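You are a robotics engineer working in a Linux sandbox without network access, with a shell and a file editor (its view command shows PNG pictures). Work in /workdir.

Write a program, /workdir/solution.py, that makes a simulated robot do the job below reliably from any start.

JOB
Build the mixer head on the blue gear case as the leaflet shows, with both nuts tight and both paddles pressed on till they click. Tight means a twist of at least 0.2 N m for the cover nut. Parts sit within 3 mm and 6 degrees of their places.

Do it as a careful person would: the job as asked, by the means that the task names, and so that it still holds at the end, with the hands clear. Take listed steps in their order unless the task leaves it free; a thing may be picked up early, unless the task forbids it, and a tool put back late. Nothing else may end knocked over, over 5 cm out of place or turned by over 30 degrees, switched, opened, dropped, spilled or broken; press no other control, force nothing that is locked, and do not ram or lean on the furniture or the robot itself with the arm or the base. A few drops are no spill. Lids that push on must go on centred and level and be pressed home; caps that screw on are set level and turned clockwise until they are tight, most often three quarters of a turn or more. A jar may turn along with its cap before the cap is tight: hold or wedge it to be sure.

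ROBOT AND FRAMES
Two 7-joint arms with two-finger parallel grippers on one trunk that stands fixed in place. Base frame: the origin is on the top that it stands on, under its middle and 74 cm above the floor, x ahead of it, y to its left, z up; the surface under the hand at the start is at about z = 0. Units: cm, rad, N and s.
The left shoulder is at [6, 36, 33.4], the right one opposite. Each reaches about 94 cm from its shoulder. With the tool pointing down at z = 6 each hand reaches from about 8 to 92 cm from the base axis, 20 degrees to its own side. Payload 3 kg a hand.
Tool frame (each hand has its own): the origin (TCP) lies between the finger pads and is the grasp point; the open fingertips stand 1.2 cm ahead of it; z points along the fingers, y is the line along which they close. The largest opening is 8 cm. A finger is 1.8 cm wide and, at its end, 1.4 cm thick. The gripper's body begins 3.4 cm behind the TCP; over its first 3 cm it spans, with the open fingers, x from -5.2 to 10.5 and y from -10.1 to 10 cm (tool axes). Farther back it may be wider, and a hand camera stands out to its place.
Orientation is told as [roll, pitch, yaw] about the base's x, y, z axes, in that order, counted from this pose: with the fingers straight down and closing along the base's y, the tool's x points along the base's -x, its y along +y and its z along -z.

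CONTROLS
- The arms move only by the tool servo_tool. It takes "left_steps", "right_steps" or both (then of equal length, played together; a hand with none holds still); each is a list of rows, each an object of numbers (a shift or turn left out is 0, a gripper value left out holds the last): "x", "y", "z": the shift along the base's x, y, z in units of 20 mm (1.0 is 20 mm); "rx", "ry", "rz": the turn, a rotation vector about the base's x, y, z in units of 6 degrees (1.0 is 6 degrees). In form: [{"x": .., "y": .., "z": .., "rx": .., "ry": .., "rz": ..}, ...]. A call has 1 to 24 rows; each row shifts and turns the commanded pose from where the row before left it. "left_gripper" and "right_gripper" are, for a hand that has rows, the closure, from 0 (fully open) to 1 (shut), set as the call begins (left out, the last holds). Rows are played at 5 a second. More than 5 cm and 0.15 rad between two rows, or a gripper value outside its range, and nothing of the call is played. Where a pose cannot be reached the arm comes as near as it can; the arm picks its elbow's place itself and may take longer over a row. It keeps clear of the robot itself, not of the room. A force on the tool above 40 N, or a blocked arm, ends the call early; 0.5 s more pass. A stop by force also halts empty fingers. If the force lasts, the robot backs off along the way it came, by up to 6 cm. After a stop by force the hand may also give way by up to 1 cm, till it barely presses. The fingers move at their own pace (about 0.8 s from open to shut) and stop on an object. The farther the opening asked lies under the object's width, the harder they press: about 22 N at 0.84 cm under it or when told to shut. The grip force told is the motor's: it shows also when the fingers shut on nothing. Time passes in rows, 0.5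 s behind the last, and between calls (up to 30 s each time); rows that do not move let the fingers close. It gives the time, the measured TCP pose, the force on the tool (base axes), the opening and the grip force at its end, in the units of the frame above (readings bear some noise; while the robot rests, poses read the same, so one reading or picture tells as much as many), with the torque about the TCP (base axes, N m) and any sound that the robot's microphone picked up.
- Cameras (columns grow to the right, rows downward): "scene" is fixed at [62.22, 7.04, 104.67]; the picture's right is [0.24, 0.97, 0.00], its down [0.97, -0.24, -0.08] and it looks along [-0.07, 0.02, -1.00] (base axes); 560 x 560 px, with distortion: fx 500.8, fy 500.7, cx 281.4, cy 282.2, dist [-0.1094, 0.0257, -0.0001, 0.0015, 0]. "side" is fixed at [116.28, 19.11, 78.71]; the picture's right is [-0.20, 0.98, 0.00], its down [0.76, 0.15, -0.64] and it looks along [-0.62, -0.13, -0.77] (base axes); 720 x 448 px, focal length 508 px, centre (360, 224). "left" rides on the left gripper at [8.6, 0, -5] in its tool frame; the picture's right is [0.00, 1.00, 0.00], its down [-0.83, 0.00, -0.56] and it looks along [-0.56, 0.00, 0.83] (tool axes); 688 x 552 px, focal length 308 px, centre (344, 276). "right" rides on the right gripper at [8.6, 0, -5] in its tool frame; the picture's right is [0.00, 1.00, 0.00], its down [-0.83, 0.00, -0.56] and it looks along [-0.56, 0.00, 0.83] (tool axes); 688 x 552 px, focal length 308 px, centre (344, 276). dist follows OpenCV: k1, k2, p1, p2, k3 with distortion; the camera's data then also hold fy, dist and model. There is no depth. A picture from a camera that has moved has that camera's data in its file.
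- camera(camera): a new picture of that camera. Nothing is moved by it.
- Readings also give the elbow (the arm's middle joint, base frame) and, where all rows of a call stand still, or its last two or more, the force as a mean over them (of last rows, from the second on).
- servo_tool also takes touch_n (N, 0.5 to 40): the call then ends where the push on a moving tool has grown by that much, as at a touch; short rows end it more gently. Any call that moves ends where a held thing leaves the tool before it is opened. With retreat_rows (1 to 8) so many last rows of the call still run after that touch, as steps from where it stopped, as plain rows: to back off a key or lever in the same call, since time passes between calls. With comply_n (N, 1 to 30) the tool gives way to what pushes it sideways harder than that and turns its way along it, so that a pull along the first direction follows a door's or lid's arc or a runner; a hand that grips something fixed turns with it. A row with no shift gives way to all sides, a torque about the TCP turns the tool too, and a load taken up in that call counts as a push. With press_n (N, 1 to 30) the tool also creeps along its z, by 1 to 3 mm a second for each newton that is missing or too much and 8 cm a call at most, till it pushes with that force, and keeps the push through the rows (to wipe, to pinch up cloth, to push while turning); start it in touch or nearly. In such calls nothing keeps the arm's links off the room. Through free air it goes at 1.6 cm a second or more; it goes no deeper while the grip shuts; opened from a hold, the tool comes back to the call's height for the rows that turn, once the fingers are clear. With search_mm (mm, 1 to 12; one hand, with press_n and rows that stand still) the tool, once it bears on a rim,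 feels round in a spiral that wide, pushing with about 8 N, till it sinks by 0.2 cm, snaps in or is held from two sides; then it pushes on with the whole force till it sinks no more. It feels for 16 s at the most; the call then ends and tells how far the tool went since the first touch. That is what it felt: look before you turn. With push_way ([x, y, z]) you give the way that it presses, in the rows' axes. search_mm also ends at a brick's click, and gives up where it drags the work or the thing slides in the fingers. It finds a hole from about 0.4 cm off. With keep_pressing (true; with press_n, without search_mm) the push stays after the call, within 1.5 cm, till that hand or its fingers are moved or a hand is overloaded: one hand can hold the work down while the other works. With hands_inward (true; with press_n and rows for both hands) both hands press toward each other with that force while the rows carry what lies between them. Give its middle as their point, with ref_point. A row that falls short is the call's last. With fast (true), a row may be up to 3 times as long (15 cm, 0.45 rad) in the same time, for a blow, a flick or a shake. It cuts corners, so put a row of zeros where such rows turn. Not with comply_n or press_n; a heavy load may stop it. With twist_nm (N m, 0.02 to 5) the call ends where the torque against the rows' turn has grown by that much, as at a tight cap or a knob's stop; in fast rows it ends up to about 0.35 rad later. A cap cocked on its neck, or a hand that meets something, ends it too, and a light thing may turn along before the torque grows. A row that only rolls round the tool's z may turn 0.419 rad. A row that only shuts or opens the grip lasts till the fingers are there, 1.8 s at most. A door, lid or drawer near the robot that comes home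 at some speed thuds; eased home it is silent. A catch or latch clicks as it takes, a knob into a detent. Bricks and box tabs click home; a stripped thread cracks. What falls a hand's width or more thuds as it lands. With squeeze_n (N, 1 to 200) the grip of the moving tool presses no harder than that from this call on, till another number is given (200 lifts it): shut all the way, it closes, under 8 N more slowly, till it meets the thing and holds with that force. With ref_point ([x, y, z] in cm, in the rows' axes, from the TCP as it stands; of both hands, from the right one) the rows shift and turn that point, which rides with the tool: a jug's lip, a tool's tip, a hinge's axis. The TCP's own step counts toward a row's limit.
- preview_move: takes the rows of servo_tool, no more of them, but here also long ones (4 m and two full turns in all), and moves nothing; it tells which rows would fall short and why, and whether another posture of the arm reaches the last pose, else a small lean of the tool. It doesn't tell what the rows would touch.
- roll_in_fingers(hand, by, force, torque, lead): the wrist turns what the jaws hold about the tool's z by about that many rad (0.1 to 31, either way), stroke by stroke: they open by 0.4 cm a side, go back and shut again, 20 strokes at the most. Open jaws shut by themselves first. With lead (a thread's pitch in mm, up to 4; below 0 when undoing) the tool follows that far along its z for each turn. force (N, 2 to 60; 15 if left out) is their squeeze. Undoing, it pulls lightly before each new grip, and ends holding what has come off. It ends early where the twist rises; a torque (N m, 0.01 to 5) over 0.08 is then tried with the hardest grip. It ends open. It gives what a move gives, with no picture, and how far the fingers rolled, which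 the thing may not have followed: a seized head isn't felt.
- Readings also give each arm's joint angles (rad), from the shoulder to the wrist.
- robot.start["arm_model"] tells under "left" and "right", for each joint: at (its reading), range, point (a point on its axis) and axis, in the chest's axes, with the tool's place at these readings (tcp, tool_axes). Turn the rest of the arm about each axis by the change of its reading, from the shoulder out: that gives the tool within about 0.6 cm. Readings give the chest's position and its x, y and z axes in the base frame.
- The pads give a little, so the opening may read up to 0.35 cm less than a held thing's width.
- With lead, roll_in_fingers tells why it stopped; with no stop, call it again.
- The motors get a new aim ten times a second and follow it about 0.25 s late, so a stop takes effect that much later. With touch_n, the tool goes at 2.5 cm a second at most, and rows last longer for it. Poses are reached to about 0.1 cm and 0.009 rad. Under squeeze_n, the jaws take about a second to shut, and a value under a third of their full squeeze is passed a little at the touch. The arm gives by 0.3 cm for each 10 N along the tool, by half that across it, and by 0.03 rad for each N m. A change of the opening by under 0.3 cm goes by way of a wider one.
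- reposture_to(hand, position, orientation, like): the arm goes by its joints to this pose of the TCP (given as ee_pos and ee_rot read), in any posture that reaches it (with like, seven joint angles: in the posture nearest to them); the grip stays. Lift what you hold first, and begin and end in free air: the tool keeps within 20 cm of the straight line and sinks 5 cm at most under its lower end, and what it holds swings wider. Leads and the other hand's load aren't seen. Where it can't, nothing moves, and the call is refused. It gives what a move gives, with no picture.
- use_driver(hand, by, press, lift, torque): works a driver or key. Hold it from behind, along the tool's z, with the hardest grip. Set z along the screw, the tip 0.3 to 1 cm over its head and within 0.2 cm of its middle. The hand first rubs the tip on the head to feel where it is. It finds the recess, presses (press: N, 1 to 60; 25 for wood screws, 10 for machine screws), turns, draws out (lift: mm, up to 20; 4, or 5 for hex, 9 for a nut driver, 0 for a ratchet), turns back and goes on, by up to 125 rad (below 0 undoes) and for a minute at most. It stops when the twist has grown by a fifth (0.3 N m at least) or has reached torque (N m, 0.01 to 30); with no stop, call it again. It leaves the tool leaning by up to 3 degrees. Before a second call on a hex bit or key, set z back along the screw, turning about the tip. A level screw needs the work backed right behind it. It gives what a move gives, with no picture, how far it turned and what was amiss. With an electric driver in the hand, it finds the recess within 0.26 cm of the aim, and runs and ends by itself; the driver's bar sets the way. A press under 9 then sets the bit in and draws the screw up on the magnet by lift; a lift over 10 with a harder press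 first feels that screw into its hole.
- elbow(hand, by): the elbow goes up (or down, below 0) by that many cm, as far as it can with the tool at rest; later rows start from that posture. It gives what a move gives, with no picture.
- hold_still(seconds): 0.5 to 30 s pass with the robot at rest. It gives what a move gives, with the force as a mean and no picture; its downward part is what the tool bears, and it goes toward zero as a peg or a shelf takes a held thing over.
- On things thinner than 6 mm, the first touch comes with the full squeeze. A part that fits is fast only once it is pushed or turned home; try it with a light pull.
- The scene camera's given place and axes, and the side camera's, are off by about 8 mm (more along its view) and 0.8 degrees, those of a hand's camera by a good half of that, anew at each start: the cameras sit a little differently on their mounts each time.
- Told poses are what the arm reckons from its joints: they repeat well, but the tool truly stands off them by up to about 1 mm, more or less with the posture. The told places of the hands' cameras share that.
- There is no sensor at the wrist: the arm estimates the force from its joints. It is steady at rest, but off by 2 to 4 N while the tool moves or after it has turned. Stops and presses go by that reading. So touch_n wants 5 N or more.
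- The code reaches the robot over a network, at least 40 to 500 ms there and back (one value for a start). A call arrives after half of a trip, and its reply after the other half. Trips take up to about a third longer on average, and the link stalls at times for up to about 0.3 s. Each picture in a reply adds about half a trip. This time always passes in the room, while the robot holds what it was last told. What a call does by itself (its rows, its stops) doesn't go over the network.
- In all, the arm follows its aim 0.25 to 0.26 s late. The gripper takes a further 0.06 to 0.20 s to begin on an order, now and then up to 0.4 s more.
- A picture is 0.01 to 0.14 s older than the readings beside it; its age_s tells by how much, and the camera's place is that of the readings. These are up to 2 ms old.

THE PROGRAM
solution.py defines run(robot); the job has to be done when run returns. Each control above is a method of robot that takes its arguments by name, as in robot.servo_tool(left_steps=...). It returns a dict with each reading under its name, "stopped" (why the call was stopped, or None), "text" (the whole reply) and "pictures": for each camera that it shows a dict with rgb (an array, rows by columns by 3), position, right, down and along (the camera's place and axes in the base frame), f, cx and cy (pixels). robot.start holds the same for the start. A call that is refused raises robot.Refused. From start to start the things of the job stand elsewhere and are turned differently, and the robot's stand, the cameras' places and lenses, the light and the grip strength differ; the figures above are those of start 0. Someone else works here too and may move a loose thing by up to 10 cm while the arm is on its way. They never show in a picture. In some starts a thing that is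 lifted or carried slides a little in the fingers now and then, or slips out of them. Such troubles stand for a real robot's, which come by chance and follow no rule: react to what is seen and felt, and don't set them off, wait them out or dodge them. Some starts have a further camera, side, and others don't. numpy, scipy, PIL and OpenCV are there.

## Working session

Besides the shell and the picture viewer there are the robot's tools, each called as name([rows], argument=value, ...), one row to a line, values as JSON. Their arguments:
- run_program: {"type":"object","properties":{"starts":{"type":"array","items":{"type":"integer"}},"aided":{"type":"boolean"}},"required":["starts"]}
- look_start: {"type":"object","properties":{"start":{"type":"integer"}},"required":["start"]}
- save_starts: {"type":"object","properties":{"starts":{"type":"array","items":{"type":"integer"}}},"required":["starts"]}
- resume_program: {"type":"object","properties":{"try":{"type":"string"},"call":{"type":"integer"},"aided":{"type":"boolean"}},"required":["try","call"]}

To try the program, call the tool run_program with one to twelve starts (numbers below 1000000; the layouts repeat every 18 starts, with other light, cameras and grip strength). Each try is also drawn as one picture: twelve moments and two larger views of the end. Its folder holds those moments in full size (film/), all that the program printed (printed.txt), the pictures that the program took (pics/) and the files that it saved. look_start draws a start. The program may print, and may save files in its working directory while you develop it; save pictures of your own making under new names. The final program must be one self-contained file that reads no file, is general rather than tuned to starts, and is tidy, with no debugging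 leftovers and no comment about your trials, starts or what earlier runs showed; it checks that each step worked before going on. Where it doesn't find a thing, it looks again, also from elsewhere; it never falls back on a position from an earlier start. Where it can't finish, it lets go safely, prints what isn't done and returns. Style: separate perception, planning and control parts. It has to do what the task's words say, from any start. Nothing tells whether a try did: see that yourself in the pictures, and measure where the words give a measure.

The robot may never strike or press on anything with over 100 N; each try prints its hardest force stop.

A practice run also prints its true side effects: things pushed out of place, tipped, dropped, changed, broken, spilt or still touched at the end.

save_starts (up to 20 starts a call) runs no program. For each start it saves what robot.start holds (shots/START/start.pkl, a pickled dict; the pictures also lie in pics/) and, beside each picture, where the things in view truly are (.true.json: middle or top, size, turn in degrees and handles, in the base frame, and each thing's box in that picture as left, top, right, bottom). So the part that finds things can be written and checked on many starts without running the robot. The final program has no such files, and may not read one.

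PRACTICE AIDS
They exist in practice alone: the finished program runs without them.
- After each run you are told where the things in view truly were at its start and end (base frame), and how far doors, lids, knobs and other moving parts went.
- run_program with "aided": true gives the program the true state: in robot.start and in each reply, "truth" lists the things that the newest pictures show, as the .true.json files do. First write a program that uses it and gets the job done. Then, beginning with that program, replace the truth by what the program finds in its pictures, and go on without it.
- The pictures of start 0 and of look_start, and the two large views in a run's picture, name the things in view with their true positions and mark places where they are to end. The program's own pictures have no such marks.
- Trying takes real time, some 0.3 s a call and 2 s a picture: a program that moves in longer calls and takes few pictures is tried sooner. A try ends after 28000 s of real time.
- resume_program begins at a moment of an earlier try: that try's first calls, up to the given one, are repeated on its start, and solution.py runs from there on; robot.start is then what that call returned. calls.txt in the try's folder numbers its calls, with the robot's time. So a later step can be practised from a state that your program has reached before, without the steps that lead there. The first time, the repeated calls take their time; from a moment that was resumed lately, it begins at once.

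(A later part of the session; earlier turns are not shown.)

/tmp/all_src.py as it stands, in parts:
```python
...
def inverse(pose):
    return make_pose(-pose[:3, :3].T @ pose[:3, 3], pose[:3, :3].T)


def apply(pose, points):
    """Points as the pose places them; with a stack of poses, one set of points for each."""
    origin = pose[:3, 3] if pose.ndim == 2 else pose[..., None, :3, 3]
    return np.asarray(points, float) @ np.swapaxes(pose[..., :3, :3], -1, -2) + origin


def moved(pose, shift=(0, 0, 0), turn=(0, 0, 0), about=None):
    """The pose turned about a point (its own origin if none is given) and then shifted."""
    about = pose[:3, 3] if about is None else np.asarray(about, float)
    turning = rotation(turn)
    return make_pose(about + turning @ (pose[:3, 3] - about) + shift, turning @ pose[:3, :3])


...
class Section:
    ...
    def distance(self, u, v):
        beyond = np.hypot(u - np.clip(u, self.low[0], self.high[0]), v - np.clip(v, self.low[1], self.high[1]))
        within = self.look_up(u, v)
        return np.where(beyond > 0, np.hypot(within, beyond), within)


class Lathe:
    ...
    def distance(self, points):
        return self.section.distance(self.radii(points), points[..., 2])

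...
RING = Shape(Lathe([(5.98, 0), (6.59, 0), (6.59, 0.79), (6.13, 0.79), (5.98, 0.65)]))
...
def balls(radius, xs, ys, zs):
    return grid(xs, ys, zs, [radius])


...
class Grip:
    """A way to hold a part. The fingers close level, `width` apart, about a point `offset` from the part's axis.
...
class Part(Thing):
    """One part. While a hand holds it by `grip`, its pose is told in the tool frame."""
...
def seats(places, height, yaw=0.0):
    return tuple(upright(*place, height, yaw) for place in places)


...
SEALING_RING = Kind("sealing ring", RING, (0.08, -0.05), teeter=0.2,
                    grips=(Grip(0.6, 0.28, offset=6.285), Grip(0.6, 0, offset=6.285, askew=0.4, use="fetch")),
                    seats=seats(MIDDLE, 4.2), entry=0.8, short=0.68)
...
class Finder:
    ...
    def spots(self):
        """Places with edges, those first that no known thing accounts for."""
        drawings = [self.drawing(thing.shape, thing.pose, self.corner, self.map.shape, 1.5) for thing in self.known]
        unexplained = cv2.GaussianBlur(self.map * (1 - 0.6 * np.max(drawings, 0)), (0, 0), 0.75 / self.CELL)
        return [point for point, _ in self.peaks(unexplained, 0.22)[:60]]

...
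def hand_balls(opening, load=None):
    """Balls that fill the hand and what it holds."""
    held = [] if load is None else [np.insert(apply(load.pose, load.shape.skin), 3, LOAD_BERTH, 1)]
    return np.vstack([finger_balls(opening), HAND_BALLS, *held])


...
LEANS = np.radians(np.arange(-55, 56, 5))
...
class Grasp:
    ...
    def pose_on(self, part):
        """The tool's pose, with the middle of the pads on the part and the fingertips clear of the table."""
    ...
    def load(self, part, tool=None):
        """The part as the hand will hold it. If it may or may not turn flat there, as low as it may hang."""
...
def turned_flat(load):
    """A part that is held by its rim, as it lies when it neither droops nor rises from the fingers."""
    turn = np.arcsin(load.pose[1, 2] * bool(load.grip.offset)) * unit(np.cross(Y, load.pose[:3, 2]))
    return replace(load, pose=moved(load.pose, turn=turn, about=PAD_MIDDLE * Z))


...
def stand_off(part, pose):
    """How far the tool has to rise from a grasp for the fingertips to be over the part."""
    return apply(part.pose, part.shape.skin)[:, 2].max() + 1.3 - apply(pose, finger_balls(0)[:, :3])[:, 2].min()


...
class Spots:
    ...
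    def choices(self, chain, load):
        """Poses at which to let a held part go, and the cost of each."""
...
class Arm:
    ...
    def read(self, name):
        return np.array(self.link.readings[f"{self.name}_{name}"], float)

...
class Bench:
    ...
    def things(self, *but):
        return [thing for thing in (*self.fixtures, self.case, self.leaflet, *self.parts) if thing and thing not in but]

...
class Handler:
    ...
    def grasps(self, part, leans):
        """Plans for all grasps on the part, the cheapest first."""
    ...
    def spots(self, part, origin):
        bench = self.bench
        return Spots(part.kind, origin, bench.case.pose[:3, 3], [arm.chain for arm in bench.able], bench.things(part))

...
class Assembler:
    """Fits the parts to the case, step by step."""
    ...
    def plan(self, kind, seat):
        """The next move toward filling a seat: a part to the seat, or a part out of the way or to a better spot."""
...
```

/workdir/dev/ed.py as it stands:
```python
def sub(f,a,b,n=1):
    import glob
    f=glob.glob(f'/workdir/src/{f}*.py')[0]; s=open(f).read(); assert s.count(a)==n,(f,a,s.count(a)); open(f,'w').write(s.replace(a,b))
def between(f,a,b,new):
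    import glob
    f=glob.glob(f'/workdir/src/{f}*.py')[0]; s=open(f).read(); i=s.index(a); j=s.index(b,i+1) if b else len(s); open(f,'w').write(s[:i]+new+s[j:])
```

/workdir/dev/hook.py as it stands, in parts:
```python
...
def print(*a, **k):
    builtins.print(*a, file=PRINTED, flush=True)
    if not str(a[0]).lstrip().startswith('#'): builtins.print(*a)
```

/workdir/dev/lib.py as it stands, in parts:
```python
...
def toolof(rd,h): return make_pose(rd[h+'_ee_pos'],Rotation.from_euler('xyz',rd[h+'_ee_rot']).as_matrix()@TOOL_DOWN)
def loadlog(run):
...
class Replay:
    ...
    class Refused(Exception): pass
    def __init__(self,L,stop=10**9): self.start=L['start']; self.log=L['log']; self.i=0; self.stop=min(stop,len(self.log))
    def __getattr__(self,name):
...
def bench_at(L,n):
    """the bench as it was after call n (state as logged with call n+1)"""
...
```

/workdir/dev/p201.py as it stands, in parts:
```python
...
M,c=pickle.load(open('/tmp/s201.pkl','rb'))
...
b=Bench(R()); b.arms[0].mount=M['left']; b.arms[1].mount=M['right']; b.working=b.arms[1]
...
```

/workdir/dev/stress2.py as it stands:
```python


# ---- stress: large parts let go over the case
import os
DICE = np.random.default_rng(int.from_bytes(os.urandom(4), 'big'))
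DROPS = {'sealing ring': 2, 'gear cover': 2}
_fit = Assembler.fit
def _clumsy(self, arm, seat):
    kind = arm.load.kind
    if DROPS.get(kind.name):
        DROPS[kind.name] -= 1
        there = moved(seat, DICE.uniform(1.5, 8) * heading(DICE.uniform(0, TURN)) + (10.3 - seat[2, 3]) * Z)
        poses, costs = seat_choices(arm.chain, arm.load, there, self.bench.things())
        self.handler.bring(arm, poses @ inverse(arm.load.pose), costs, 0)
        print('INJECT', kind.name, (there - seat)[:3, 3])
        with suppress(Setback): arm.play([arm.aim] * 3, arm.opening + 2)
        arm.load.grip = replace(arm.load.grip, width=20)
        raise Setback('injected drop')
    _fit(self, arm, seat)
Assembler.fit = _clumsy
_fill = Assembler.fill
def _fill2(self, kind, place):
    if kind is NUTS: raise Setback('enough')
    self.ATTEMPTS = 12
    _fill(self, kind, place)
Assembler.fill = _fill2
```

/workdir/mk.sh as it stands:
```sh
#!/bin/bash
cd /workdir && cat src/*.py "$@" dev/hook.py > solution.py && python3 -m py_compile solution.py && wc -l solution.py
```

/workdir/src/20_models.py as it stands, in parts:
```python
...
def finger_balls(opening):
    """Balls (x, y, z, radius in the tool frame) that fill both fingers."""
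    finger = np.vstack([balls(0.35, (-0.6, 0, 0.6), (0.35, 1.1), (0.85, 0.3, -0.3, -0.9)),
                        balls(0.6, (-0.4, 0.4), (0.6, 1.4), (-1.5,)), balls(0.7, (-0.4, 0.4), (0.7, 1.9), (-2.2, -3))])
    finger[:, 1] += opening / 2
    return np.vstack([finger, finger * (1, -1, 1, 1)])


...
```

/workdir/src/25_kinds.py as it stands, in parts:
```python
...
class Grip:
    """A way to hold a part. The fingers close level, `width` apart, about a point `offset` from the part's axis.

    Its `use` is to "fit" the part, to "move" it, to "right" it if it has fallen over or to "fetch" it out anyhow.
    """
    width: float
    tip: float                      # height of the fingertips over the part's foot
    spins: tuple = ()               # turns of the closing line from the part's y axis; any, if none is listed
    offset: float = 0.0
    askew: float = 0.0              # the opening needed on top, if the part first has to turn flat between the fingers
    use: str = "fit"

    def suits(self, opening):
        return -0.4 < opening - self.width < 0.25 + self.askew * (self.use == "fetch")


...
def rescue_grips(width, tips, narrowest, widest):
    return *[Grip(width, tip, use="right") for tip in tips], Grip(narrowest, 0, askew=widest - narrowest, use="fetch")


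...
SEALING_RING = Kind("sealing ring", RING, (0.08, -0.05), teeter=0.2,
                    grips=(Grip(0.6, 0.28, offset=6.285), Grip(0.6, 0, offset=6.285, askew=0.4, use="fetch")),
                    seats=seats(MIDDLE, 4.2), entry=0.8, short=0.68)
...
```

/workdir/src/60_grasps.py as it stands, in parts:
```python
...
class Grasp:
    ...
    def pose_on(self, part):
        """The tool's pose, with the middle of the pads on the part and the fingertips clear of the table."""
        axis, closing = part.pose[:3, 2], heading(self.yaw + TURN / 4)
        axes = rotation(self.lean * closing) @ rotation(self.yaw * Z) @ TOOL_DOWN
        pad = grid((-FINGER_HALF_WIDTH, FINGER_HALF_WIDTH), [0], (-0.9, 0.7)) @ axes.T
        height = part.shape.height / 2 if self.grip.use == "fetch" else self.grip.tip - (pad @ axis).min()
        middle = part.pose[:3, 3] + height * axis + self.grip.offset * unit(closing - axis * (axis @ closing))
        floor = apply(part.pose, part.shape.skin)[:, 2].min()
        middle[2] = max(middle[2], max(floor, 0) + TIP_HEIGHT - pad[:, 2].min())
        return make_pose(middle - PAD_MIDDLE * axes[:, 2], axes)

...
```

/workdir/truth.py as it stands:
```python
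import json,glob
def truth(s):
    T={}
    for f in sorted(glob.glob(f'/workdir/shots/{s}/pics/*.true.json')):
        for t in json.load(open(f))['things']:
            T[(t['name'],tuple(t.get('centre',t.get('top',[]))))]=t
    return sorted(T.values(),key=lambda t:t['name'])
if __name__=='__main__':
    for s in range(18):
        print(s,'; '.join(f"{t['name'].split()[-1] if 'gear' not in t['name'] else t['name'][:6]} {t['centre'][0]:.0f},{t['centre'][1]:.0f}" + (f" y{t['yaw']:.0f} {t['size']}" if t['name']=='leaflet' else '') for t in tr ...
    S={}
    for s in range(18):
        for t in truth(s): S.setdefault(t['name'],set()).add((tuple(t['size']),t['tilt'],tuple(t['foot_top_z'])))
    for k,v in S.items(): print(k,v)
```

resume_program(try="034_start201", call=286, aided=true)

```text
start 201: the program ran to its end; ended at 1055 s after 234 calls; force stops 0; side effects: none; picture: runs/035_start201/film.png
truly, at the start (base frame, cm): sun gear middle [10.5, 9.5, 1.8], turned 7.0 degrees; bronze bush middle [24.6, -15.6, 0.8], turned 108.0 degrees; planet gear middle [27.1, -3.8, 2.8], turned 71.0 degrees; shaft seal middle [16.0, -16.5, 0.5], turned -163.0 degrees; bronze bush middle [24.4, -24.8, 0.8], turned -163.0 degrees; planet gear middle [32.9, 5.0, 2.8], turned -117.0 degrees; shaft seal middle [49.8, -5.3, 0.5], turned 49.0 degrees; sealing ring middle [31.7, 25.1, 0.4], turned 0.0 degrees; gear cover middle [58.6, -20.9, 1.1], turned -31.0 degrees; cover nut middle [72.2, -26.9, 0.9], turned 130.0 degrees; mixing paddle middle [51.0, -49.7, 3.6], turned 105.0 degrees; cover nut middle [62.5, -43.8, 0.9], turned 126.0 degrees; mixing paddle middle [56.7, -27.7, 1.1], turned -30.0 degrees; leaflet middle [62.9, 2.5, 13.3],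 turned -46.0 degrees; paddle holder middle [48.7, -40.0, 1.2], turned -35.0 degrees
truly, at the end (base frame, cm): sun gear middle [37.5, -13.4, 5.1], turned 46.0 degrees; bronze bush middle [35.2, -11.2, 3.8], turned 63.0 degrees; planet gear middle [39.8, -15.7, 6.1], turned 56.0 degrees; shaft seal middle [16.0, -16.5, 0.5], turned -163.0 degrees; bronze bush middle [39.7, -15.7, 3.8], turned 154.0 degrees; planet gear middle [35.2, -11.2, 6.1], turned 145.0 degrees; shaft seal middle [49.8, -5.3, 0.5], turned 49.0 degrees; sealing ring middle [37.5, -13.4, 4.6], turned 160.0 degrees; gear cover middle [37.5, -13.4, 6.1], turned -45.0 degrees; cover nut middle [72.2, -26.9, 0.9], turned 130.0 degrees; mixing paddle middle [51.0, -49.7, 3.6], turned 105.0 degrees; cover nut middle [62.5, -43.8, 0.9], turned 126.0 degrees; mixing paddle middle [33.4, -33.3, 0.9], turned -150.0 degrees
Setback: the fingers met something over the sealing ring.
Setback: the fingers met something over the sealing ring.
Setback: the fingers met something over the sealing ring.
Setback: the fingers met something over the sealing ring.
Setback: the fingers met something over the sealing ring.
Setback: the fingers met something over the sealing ring.
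Setback: the fingers met something over the sealing ring.
Setback: the fingers met something over the sealing ring.
Setback: the fingers met something over the sealing ring.
Setback: the sealing ring has slid in the fingers.
Setback: the gear cover has slid in the fingers.
Gave up: enough. Not fitted: cover nut, cover nut, shaft seal, shaft seal, mixing paddle, mixing paddle.
calls 234 clock 1055.1 real 492 in calls 400 cpu 95 MB 378
```

```bash
cd /workdir && cut -c1-190 runs/035_start201/notes.txt | grep -v "^Setback" | head -70; cat dev/show.sh dev/pic.py dev/near.py
```

```text
#26 590s searched None missing [] [ 56.57 -27.72   1.21] 1.59
#26 590s PLAN sealing ring [ 36.61 -17.84   4.26] right yaw -1.79 lean 0.35 cost 7.4 0.49
#33 637s seen sealing ring [ 36.62 -17.65   3.91] moved [-0.03  0.01  0.  ] score 0.69
#35 639s seen sealing ring [ 36.62 -17.68   3.85] moved [ 0.   -0.02 -0.06] score 0.73
#35 639s seen sealing ring [ 36.63 -17.68   3.85] moved [ 0.01 -0.01  0.  ] score 0.73
#37 646s SETBACK the fingers met something over the sealing ring
#37 646s PLAN sealing ring [ 36.59 -17.87   4.2 ] left yaw -1.79 lean 0.26 cost 9.2 0.5
#43 660s seen sealing ring [ 36.67 -17.56   3.85] moved [0.04 0.12 0.  ] score 0.63
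#45 662s seen sealing ring [ 36.67 -17.57   3.85] moved [-0.01 -0.01 -0.  ] score 0.62
#45 662s seen sealing ring [ 36.65 -17.58   3.85] moved [-0.02 -0.    0.  ] score 0.62
#47 669s SETBACK the fingers met something over the sealing ring
#47 669s PLAN sealing ring [ 36.61 -17.76   4.19] right yaw -1.79 lean 0.79 cost 13.9 0.5
#53 682s seen sealing ring [ 36.6  -17.62   3.85] moved [-0.05 -0.04  0.  ] score 0.72
#55 684s seen sealing ring [ 36.61 -17.63   3.87] moved [ 0.   -0.01  0.02] score 0.75
#55 684s seen sealing ring [ 36.61 -17.65   3.87] moved [ 0.01 -0.02  0.  ] score 0.77
#57 692s SETBACK the fingers met something over the sealing ring
#57 692s PLAN sealing ring [ 36.57 -17.83   4.21] left yaw -1.79 lean 0.70 cost 13.4 0.49
#63 705s seen sealing ring [ 36.67 -17.57   3.87] moved [0.06 0.07 0.  ] score 0.67
#65 707s seen sealing ring [ 36.67 -17.55   3.88] moved [-0.    0.03  0.01] score 0.64
#65 707s seen sealing ring [ 36.67 -17.53   3.88] moved [0.   0.01 0.  ] score 0.66
#67 714s SETBACK the fingers met something over the sealing ring
#67 714s PLAN sealing ring [ 36.63 -17.72   4.23] right yaw -1.78 lean 0.17 cost 20.4 0.5
#74 729s seen sealing ring [ 36.63 -17.65   3.88] moved [-0.04 -0.12  0.  ] score 0.75
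#76 731s seen sealing ring [ 36.62 -17.66   3.87] moved [-0.01 -0.01 -0.01] score 0.76
#76 731s seen sealing ring [ 36.62 -17.67   3.87] moved [-0.   -0.01  0.  ] score 0.78
#78 738s SETBACK the fingers met something over the sealing ring
#78 738s PLAN sealing ring [ 36.58 -17.85   4.22] left yaw -1.79 lean 0.00 cost 20.4 0.5
#84 752s seen sealing ring [ 36.67 -17.6    3.87] moved [0.05 0.07 0.  ] score 0.65
#86 754s seen sealing ring [ 36.64 -17.61   3.85] moved [-0.03 -0.01 -0.02] score 0.65
#86 754s seen sealing ring [ 36.62 -17.6    3.85] moved [-0.02  0.01  0.  ] score 0.63
#88 761s SETBACK the fingers met something over the sealing ring
#88 761s PLAN sealing ring [ 36.58 -17.79   4.2 ] right yaw -1.79 lean 0.87 cost 24.9 0.5
#94 775s seen sealing ring [ 36.61 -17.66   3.85] moved [-0.01 -0.05  0.  ] score 0.76
#96 777s seen sealing ring [ 36.61 -17.65   3.89] moved [-0.01  0.    0.04] score 0.77
#96 777s seen sealing ring [ 36.6  -17.65   3.89] moved [-0.  0.  0.] score 0.78
#98 784s SETBACK the fingers met something over the sealing ring
#98 784s PLAN sealing ring [ 36.56 -17.84   4.24] left yaw -1.79 lean 0.70 cost 25.6 0.5
#104 798s seen sealing ring [ 36.66 -17.51   3.89] moved [0.06 0.14 0.  ] score 0.64
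#106 800s seen sealing ring [ 36.65 -17.53   3.84] moved [-0.01 -0.01 -0.05] score 0.66
#106 800s seen sealing ring [ 36.64 -17.53   3.84] moved [-0.   -0.01  0.  ] score 0.66
#108 807s SETBACK the fingers met something over the sealing ring
#108 807s PLAN sealing ring [ 36.61 -17.72   4.19] left yaw -1.78 lean 0.17 cost 31.5 0.5
#111 812s seen sealing ring [ 36.64 -17.6    3.84] moved [-0.   -0.07  0.  ] score 0.65
#113 814s seen sealing ring [ 36.63 -17.59   3.84] moved [-0.01  0.01 -0.  ] score 0.64
#113 814s seen sealing ring [ 36.63 -17.59   3.84] moved [-0.  0.  0.] score 0.64
#115 820s SETBACK the fingers met something over the sealing ring
#115 820s PLAN sealing ring [ 36.59 -17.77   4.19] right yaw -1.79 lean 0.17 cost 32.7 0.5
#122 839s seen sealing ring [ 36.64 -17.64   3.84] moved [ 0.01 -0.05  0.  ] score 0.77
#124 842s seen sealing ring [ 36.63 -17.66   3.85] moved [-0.01 -0.02  0.01] score 0.75
#124 842s seen sealing ring [ 36.63 -17.67   3.85] moved [-0.   -0.01  0.  ] score 0.78
#126 848s grip 0.5 31.8 off (array([ 0.01, -0.04,  0.01]), array([0., 0., 0.]))
#127 848s held [ 0.4  -6.45  1.71] 0.72
#132 863s hold [-0.1   0.2   0.04] 0.76 [-0.07  0.21  0.02] [-0.01 -0.   -0.  ] 0.79 px 0.8
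#136 873s PLAN sealing ring [21.39 -1.29  0.4 ] right yaw 6.09 lean 0.00 cost 3.7 seat
#139 880s seen sealing ring [21.13 -1.43  0.  ] moved [-0.26 -0.15  0.  ] score 0.8
#141 882s seen sealing ring [21.13 -1.49  0.  ] moved [-0.   -0.06  0.  ] score 0.72
#143 886s grip 0.59 32.1 off (array([-0.07, -0.07,  0.03]), array([ 0., -0.,  0.]))
#144 886s held [ 0.05 -6.27  1.48] 0.72
#148 893s hold [-0.07 -0.17  0.02] 0.27 [0.11 0.08 0.58] [-0.06  0.    0.  ] 0.71 px 26.0
#148 893s SETBACK the sealing ring has slid in the fingers
#152 902s hold [-0.05 -0.03  0.01] 0.71 [-0.05 -0.03  0.02] [-0.  0. -0.] 0.71 px 0.1
#156 914s PLAN sealing ring [25.39  2.71  0.4 ] right yaw 0.59 lean 0.00 cost 3.6 seat
#159 918s seen sealing ring [25.41  2.7   0.  ] moved [ 0.03 -0.02  0.  ] score 0.8
#161 921s seen sealing ring [25.4   2.69  0.  ] moved [-0.01 -0.01  0.  ] score 0.7
#163 925s grip 0.56 32.1 off (array([-0.02, -0.  , -0.02]), array([ 0.  , -0.  ,  0.01]))
#164 925s held [ 0.03 -6.24  1.46] 0.67
#169 934s hold [ 0.06 -0.04  0.01] 0.54 [ 0.07 -0.03  0.04] [-0.01  0.    0.  ] 0.69 px 1.3
#169 934s case [-0.05 -0.13 -0.  ] lag [-0.02 -0.02  0.05]
#171 940s lower -0.11 [-0.    0.04] [-0.5 -0.7 -1.9]
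#175 944s inspect sealing ring [ 0.01 -0.01 -0.03] [ 0.  0. -0.] proud -0.02 0.81
#!/bin/bash
awk -v a=$2 -v b=$3 '{n=$1; sub(/#/,"",n); if(n+0>=a && n+0<=b) print}' /workdir/runs/$1/notes.txt | sed 's/; the commanded.*//; s/array//g' | cut -c1-170; echo
exec(open('/workdir/dev/lib.py').read())
# pic.py RUN call... : the pictures of these calls
L=loadlog(sys.argv[1]); ims=[]
for a in sys.argv[2:]:
    if '_' in a: L=loadlog(a); continue
    i=int(a)-1
    while not L['log'][i]['pictures']: i+=1
    v=viewof(L,L['log'][i]); im=v.rgb[::-1,::-1,::-1].copy(); cv2.putText(im,str(i+1),(5,20),0,.7,(0,0,255),2); ims.append(im)
n=len(ims); o=tiles(ims,1 if n==1 else 2 if n<5 else 3)
cv2.imwrite('/tmp/o.png',cv2.resize(o,None,fx=.7,fy=.7,interpolation=cv2.INTER_AREA) if n>2 else o)
exec(open('/workdir/dev/lib.py').read())
# near.py RUN a b x,y,z ... : best views of a point among calls a..b
ims=[]; A=sys.argv[1:]
for run,a,b,pt in zip(*[iter(A)]*4):
    L=loadlog(run); p=np.array(eval(pt),float); V=[viewof(L,e) for e in L['log'][int(a)-1:int(b)] if e['pictures']]
    for v in (best_views(V,p,[],2)+V[-1:]*2)[:2]:
        c=v.project(p); r=int(308*9/norm(v.eye-p)); im=cv2.getRectSubPix(v.rgb,(2*r,2*r),tuple(c))[::-1,::-1,::-1]
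        im=cv2.resize(im,(330,330),interpolation=cv2.INTER_CUBIC); cv2.putText(im,run,(5,15),0,.5,(0,0,255),1); ims.append(im)
cv2.imwrite('/tmp/o.png',tiles(ims,4))
```

```bash
cd /workdir && cat > /tmp/a.py <<'EOF'
exec(open('/workdir/dev/lib.py').read())
L=loadlog('035_start201')
for n in (36,46,56,66,77,87,97,107,114,125):
    e=L['log'][n-1]; h=[k for k in e['args'] if 'steps' in k][0][:-6]; rd=e['readings']; T=toolof(rd,h); b=bench_at(L,n)
    goal=e['state']['aims'][h][2,3]+2*sum(r['z'] for r in e['args'][h+'_steps'])
    B=hand_balls(rd[h+'_gripper_width']); P=apply(T,B[:,:3])
    d=[(round((t.distance(P)-B[:,3]).min(),2),getattr(getattr(t,'kind',0),'name','case'),B[(t.distance(P)-B[:,3]).argmin()].round(1).tolist()) for t in b.things()]
    print(n,h,T[:3,3],'goal %.2f'%goal,rd[h+'_contact_force'],rd[h+'_moment'],rd[h+'_gripper_width'],(rd['stopped'] or '')[:20],[(float(a),b,c) for a,b,c in sorted(d)[:2]])
EOF
python /tmp/a.py; python dev/pic.py 035_start201 35 55 86 127
```

```text
Traceback (most recent call last):
  File "/tmp/a.py", line 4, in <module>
    e=L['log'][n-1]; h=[k for k in e['args'] if 'steps' in k][0][:-6]; rd=e['readings']; T=toolof(rd,h); b=bench_at(L,n)
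                                                                                                           ~~~~~~~~^^^^^
  File "<string>", line 101, in bench_at
  File "/tmp/all_src.py", line 1716, in __init__
    self.arms = [Arm(self.link, name) for name in ("left", "right")]
                 ~~~^^^^^^^^^^^^^^^^^
  File "/tmp/all_src.py", line 1568, in __init__
    self.camera_shift = apply(self.pose, CAMERA) - link.view(name).eye
                                                   ~~~~~~~~~^^^^^^
  File "/tmp/all_src.py", line 1556, in view
    return View(self.call("camera", camera=camera)["pictures"][camera])
                ~~~~~~~~~~~~~~~~~~~~~~~~~~~~~~~~~~~~~~~~~~~~~~^^^^^^^^
KeyError: 'left'
```

View /tmp/o.png

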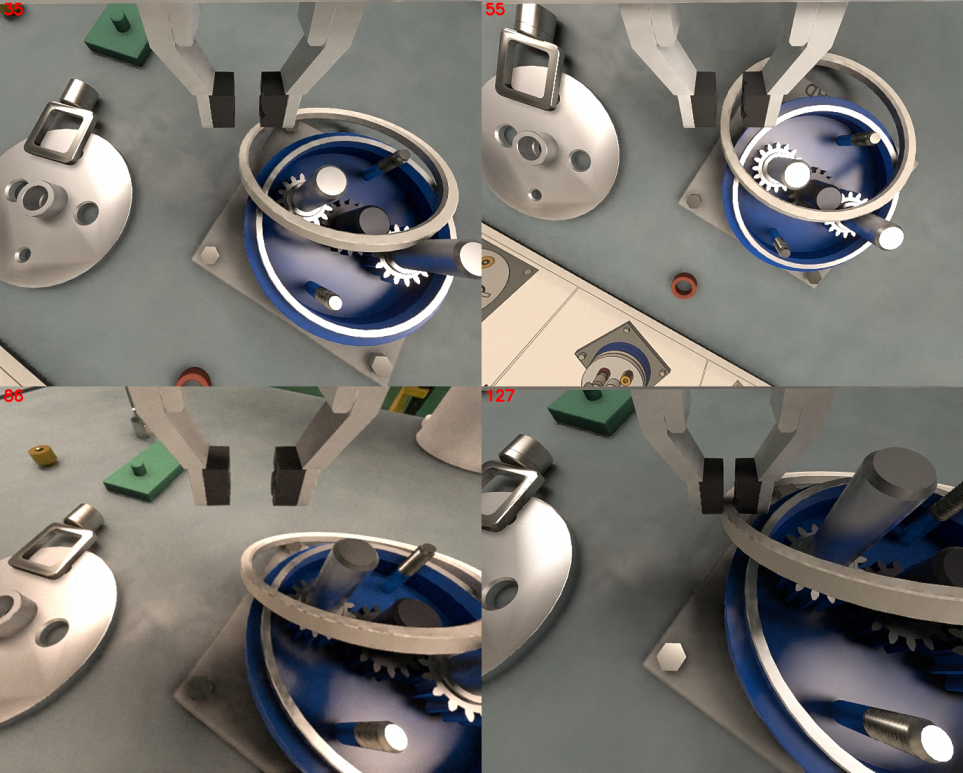

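```bash
cd /workdir && sed -i "s/        start=L\['start'\]$/        start={**L['start'],'pictures':globals()['start'](0)['pictures']}/" dev/lib.py && python /tmp/a.py
```

```text
36 right [ 42.63 -19.82   5.84] goal 5.29 [0.0, 0.3, 1.3] [-0.19, 0.07, 0.05] 1.15 stopped in row 16 (r [(0.34, 'case', [0.6, -1.7, 0.8, 0.4]), (0.42, 'sealing ring', [0.6, -0.9, 0.8, 0.4])]
46 left [ 42.67 -19.66   5.99] goal 5.36 [0.4, -0.4, 1.2] [0.13, -0.03, 0.05] 1.24 stopped in row 15 (l [(0.27, 'case', [0.6, -1.7, 0.8, 0.4]), (0.47, 'sealing ring', [0.6, -1.0, 0.8, 0.4])]
56 right [ 42.52 -19.97   5.57] goal 5.28 [2.0, -1.2, -0.5] [0.05, 0.14, 0.03] 1.15 stopped in row 16 (r [(0.27, 'case', [-0.6, -1.7, 0.8, 0.4]), (0.31, 'sealing ring', [-0.6, 0.9, 0.8, 0.4])]
66 left [ 42.59 -19.79   5.69] goal 5.27 [-1.6, 3.0, 8.3] [0.07, 0.27, 0.02] 1.27  [(0.27, 'case', [-0.6, -1.7, 0.8, 0.4]), (0.39, 'sealing ring', [-0.6, 1.0, 0.8, 0.4])]
77 right [ 42.62 -19.63   6.09] goal 5.44 [-1.0, -1.2, 1.5] [0.26, -0.1, 0.02] 1.15 stopped in row 14 (r [(0.31, 'case', [0.6, -1.7, 0.8, 0.4]), (0.46, 'sealing ring', [0.6, 0.9, 0.8, 0.4])]
87 left [ 42.65 -19.65   6.21] goal 5.51 [-0.1, -0.1, -0.7] [-0.04, -0.25, -0.12] 1.83 stopped in row 15 (l [(0.22, 'case', [0.6, -2.0, 0.8, 0.4]), (0.59, 'planet gear', [1.1, -3.9, -4.6, 1.3])]
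97 right [ 42.55 -19.98   5.66] goal 5.32 [1.0, -0.1, 2.1] [0.01, 0.05, 0.08] 1.15 stopped in row 16 (r [(0.31, 'case', [-0.6, -1.7, 0.8, 0.4]), (0.34, 'sealing ring', [-0.6, -0.9, 0.8, 0.4])]
107 left [ 42.64 -19.75   5.69] goal 5.23 [-2.8, 1.9, 9.4] [0.3, 0.18, -0.02] 1.27  [(0.26, 'case', [-0.6, -1.7, 0.8, 0.4]), (0.44, 'sealing ring', [-0.6, -1.0, 0.8, 0.4])]
114 left [ 42.65 -19.61   6.05] goal 5.41 [0.1, 0.4, 2.0] [-0.24, 0.15, 0.03] 1.24 stopped in row 15 (l [(0.26, 'case', [0.6, -1.7, 0.8, 0.4]), (0.49, 'sealing ring', [0.6, -1.0, 0.8, 0.4])]
125 right [ 42.63 -19.73   5.43] goal 5.42 [1.4, 0.4, 1.9] [-0.03, 0.12, -0.07] 1.15  [(0.15, 'case', [0.6, -1.7, 0.8, 0.4]), (0.25, 'sealing ring', [0.6, -0.9, 0.8, 0.4])]
```

```bash
cd /workdir && cat > /tmp/e.py <<'EOF'
exec(open('dev/ed.py').read())
sub('20','''    finger = np.vstack([balls(0.35, (-0.6, 0, 0.6), (0.35, 1.1), (0.85, 0.3, -0.3, -0.9)),
''','''    finger = np.vstack([balls(0.15, (-0.8, 0.8), (1.35,), (1.07,)),
                        balls(0.35, (-0.6, 0, 0.6), (0.35, 1.1), (0.85, 0.3, -0.3, -0.9)),
''')
sub('25','Grip(0.6, 0, offset=6.285, askew=0.4','Grip(0.6, 0.12, offset=6.285, askew=0.4')
sub('60','''        height = part.shape.height / 2 if self.grip.use == "fetch" else self.grip.tip - (pad @ axis).min()
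''','''        height = part.shape.height / 2 if self.grip.tip is None else self.grip.tip - (pad @ axis).min()
''')
sub('25','''    tip: float                      # height of the fingertips over the part's foot''','''    tip: float = None               # height of the fingertips over the part's foot; without it, the middle is gripped''')
sub('25','Grip(narrowest, 0, askew=','Grip(narrowest, askew=')
EOF
python /tmp/e.py; cat > /tmp/a.py <<'EOF'
exec(open('/workdir/dev/p201.py').read())
T=pickle.load(open('/tmp/ring201.pkl','rb'))
r=Part(RING,moved(T,-.08*Z),kind=SEALING_RING); b.parts.append(r); A=Assembler(b); t=time.time()
G=A.handler.grasps(r,LEANS); print(len(G),time.time()-t)
for p in G[:12]: print(p.arm.name,p.grasp.grip.use,'%.2f %.2f %.1f'%(p.grasp.yaw,p.grasp.lean,p.cost),p.grasp.pose_on(r)[:3,3],stand_off(r,p.grasp.pose_on(r)))
p=A.plan(SEALING_RING,c@SEALING_RING.seats[0]); print(p.arm.name,p.grasp,p.cost,time.time()-t)
L=p.grasp.load(r); print(L.pose); L=turned_flat(L); print(L.pose)
P,k=A.handler.spots(r,r.middle).choices(p.arm.chain,L); print(P[k.argmin()],P[k.argmin()]@inverse(L.pose))
EOF
python /tmp/a.py; (python dev/t7.py 11 0 1 2 3 4 5 6 7 > /tmp/t7a.txt 2>&1 &); python dev/t7.py 8 9 10 12 13 14 15 16 17 > /tmp/t7b.txt 2>&1; sleep 20; cat /tmp/t7a.txt /tmp/t7b.txt | cut -c1-420
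```

```text
70 1.1590287685394287
right fetch 0.53 0.00 4.2 [ 32.94 -13.45   7.35] 2.7279233550003763
right fetch 0.69 0.00 4.2 [ 32.16 -14.01   7.02] 3.0611027366563217
right fetch 0.53 0.09 4.6 [ 32.97 -13.45   7.39] 2.7554160359470163
right fetch 0.85 0.00 4.7 [ 31.52 -14.64   6.65] 3.429621730034568
right fetch 0.69 0.09 4.8 [ 32.19 -14.     7.05] 3.091627737684137
left fetch 0.53 0.00 4.9 [ 32.94 -13.45   7.35] 2.7279233550003763
left fetch 0.53 -0.09 5.0 [ 32.91 -13.45   7.3 ] 2.8415820636356033
right fetch 0.85 0.09 5.0 [ 31.55 -14.63   6.68] 3.462608022945094
right fetch 0.36 0.00 5.3 [ 33.85 -12.99   7.64] 2.443244417385685
left fetch 0.53 0.09 5.3 [ 32.97 -13.45   7.39] 2.7554160359470163
left fetch 0.69 0.00 5.3 [ 32.16 -14.01   7.02] 3.0611027366563217
right fetch 0.53 0.17 5.3 [ 33.   -13.45   7.42] 2.7844016821767283
right Grasp(grip=Grip(width=0.6, tip=0.12, spins=(), offset=6.285, askew=0.4, use='fetch'), yaw=np.float64(0.5263413740375511), lean=np.float64(0.0), play=1.2, cost=np.float64(4.16586543904831)) 6.524242052553484 5.477710485458374
[[-0.85 -0.42  0.32 -1.1 ]
 [-0.52  0.78 -0.36 -5.51]
 [-0.1  -0.47 -0.88  3.49]
 [ 0.    0.    0.    1.  ]]
[[-0.78 -0.52  0.35 -0.35]
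 [-0.56  0.83  0.   -6.29]
 [-0.29 -0.19 -0.94  1.46]
 [ 0.    0.    0.    1.  ]]
[[ 0.44  0.9   0.   25.39]
 [-0.9   0.44  0.    2.71]
 [ 0.    0.    1.    0.  ]
 [ 0.    0.    0.    1.  ]] [[-0.81  0.5  -0.3  28.68]
 [ 0.47  0.87  0.17  8.07]
 [ 0.35  0.   -0.94  1.49]
 [ 0.    0.    0.    1.  ]]
11 33s r3.9 [bush [ 8. -9.] r lean -20 c3.7 tilt 0.00 to [ 46. -14.]] r2.8 l1.1 l0.1 [gear [ 9. -3.] l lean 40 c5.3 tilt 0.00 to [30. -2.]] l0.2 r4.3 l3.4 r3.6 [nut [ 83. -12.] r lean -10 c2.4 tilt 0.00 to [74.  2.]] r2.4 r4.4 r7.5 r0.0 l5.5
0 13s l3.6 l2.9 l0.4 l0.5 l0.9 l3.7 l2.2 l1.3 l5.4 l4.9 l8.6 l0.0 r0.7
1 35s r4.6 r4.7 [gear [85. 10.] l lean 20 c4.2 tilt 0.00 to [69. -6.]] l0.9 l0.9 r2.0 r3.8 l2.8 r2.2 r2.3 [seal [11. 12.] r lean 20 c3.5 tilt 0.00 to [29.  2.]] r4.4 [seal [ 2. -8.] r lean -30 c9.2 tilt 0.15 to [25. -6.]] l5.1 r0.7 r1.1
2 26s r5.8 [bush [ 20. -24.] r lean 40 c4.1 tilt 0.00 to [ 25. -18.]] l3.7 l0.5 l0.1 [gear [ 8. -7.] l lean 35 c4.0 tilt 0.00 to [21. -6.]] l0.2 [ring [ 8. 21.] l lean 35 c5.5 tilt 0.00 to [21. -2.]] l3.5 l2.2 l2.1 l3.0 r5.1 r8.0 r0.0 r0.0
3 44s l4.2 l4.2 [gear [11. 10.] l lean -20 c2.8 tilt 0.00 to [22. 11.]] r1.1 r0.1 r0.6 r3.6 [paddle [ 57. -28.] r lean 15 c32.5 tilt 1.73 to [ 34. -30.]] r3.3 r1.9 r2.1 l6.5 r9.5 r0.0 [paddle [ 34. -33.] r lean -25 c5.4 tilt 0.00 to [ 34. -33.]] l1.4
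4 34s l3.6 l3.9 [gear [81.  3.] l lean 15 c2.0 tilt 0.00 to [75. -2.]] r1.4 l0.9 [gear [93. 18.] l lean -40 c8.5 tilt 0.00 to [67. 14.]] l0.2 [ring [ 84. -27.] r lean 10 c7.9 tilt 0.00 to [ 83. -10.]] r4.0 l2.9 l1.5 l3.7 l5.0 r5.2 r0.0 [paddle [16. 11.] r lean -20 c3.6 tilt 0.00 to [35.  6.]] r0.0
5 25s l3.5 l3.7 l0.7 l0.1 [gear [ 8. -5.] l lean 40 c5.2 tilt 0.00 to [26. -2.]] l0.2 r4.3 r2.8 r1.5 l2.3 l4.8 r5.7 r0.0 [paddle [86.  5.] l lean 35 c6.0 tilt 0.00 to [66.  6.]] l0.0
6 21s l3.5 l2.8 l1.8 l0.5 l0.9 r7.1 l2.9 r2.1 r3.6 r5.3 l5.5 l0.0 [paddle [  8. -17.] r lean 35 c8.1 tilt 0.00 to [ 29. -10.]] r0.0
7 16s r3.5 r3.1 r2.2 r0.2 r0.4 r3.6 l3.2 l2.4 r6.1 r4.4 r5.9 r0.0 r0.7
8 62s r3.5 r3.2 [gear [  7. -11.] l lean 35 c4.7 tilt 0.00 to [ 25. -14.]] l0.4 l0.1 r1.2 r5.5 r2.5 r1.5 r1.8 r4.4 [seal [82.  3.] l lean -20 c7.5 tilt 0.00 to [57.  6.]] l4.4 l0.7 [paddle [66. -4.] l lean -10 c29.2 tilt 1.73 to [61. -1.]] [paddle [61.  2.] l lean -20 c6.0 tilt 0.00 to [61. -2.]] l0.0
9 21s l3.5 l3.9 r1.1 r0.1 r0.8 r3.6 r2.8 r2.2 r2.1 r6.4 l9.1 l0.7 [paddle [86. 22.] l lean -15 c3.4 tilt 0.00 to [67. 10.]] l0.0
10 62s r3.8 r3.1 r0.4 r0.2 [gear [ 12. -12.] l lean -20 c3.6 tilt 0.00 to [28. -6.]] l0.2 r4.3 r2.9 l2.2 [nut [84. 16.] l lean 15 c2.7 tilt 0.00 to [76.  6.]] l1.6 r5.3 r5.1 [paddle [ 48. -10.] r lean 0 c30.4 tilt 1.73 to [ 46. -15.]] [paddle [ 48. -18.] r lean -20 c4.3 tilt 0.00 to [ 48. -18.]] r0.0 [paddle [ 84. -12.] r lean -20 c3.0 tilt 0.00 to [ 68. -10.]] r0.0
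12 23s r3.5 [bush [14. -0.] r lean -20 c2.6 tilt 0.00 to [27. -2.]] r3.4 r0.4 r0.1 l0.9 l3.6 l3.1 l2.3 r3.2 r4.4 [seal [ 90. -11.] r lean 40 c7.9 tilt 0.00 to [ 63. -14.]] r4.4 r0.7 [paddle [90. 10.] l lean -40 c11.2 tilt 0.00 to [ 67. -10.]] l0.7
13 19s r4.9 r5.0 l2.6 l0.4 l0.6 r7.4 r2.7 r1.6 r4.3 r4.7 [seal [42. 16.] r lean 20 c6.2 tilt 0.00 to [25.  6.]] r4.4 r0.0 [paddle [83.  8.] l lean -10 c3.4 tilt 0.00 to [61.  6.]] l0.0
14 34s l5.2 [bush [ 4. -9.] r lean -25 c5.5 tilt 0.00 to [ 29. -14.]] l3.6 r2.6 r0.5 l0.9 r4.3 r2.7 r1.5 l2.7 l4.5 l4.6 [paddle [ 68. -14.] l lean -20 c5.2 tilt 0.00 to [ 61. -10.]] l0.5 [paddle [83. -4.] r lean 20 c3.7 tilt 0.00 to [61. -2.]] r0.0
15 39s l3.5 [bush [ 10. -12.] l lean -20 c3.4 tilt 0.00 to [21. -6.]] l2.8 [gear [ 11. -21.] r lean 45 c5.7 tilt 0.00 to [ 25. -10.]] l1.1 r0.8 [gear [ 8. -4.] r lean 40 c4.9 tilt 0.00 to [21. -6.]] l0.9 [ring [ 7. 21.] l lean 40 c5.4 tilt 0.00 to [21.  2.]] l3.7 l2.2 r5.2 [nut [82. -6.] r lean 15 c2.7 tilt 0.00 to [57. -2.]] r1.7 r4.4 l5.1 l0.4 l0.7
16 22s r3.7 r5.1 r0.4 r0.1 l0.9 l3.6 r3.4 r2.5 r6.5 r7.5 [seal [ 85. -23.] r lean -10 c2.3 tilt 0.00 to [ 64. -14.]] r4.4 l1.8 [paddle [85.  8.] l lean 25 c4.2 tilt 0.00 to [76.  2.]] l0.5
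17 27s l4.0 l3.7 [gear [88.  6.] l lean 35 c5.9 tilt 0.00 to [79. 14.]] l0.7 l0.6 r1.4 [ring [87. -8.] r lean -20 c3.4 tilt 0.00 to [79. -2.]] r3.7 r2.2 r1.8 l2.2 r7.1 [seal [15.  6.] l lean -20 c3.7 tilt 0.00 to [31. -2.]] l4.4 l0.0 r0.7
```

```bash
cd /workdir && ./mk.sh dev/stress2.py
```

```text
2433 solution.py
```

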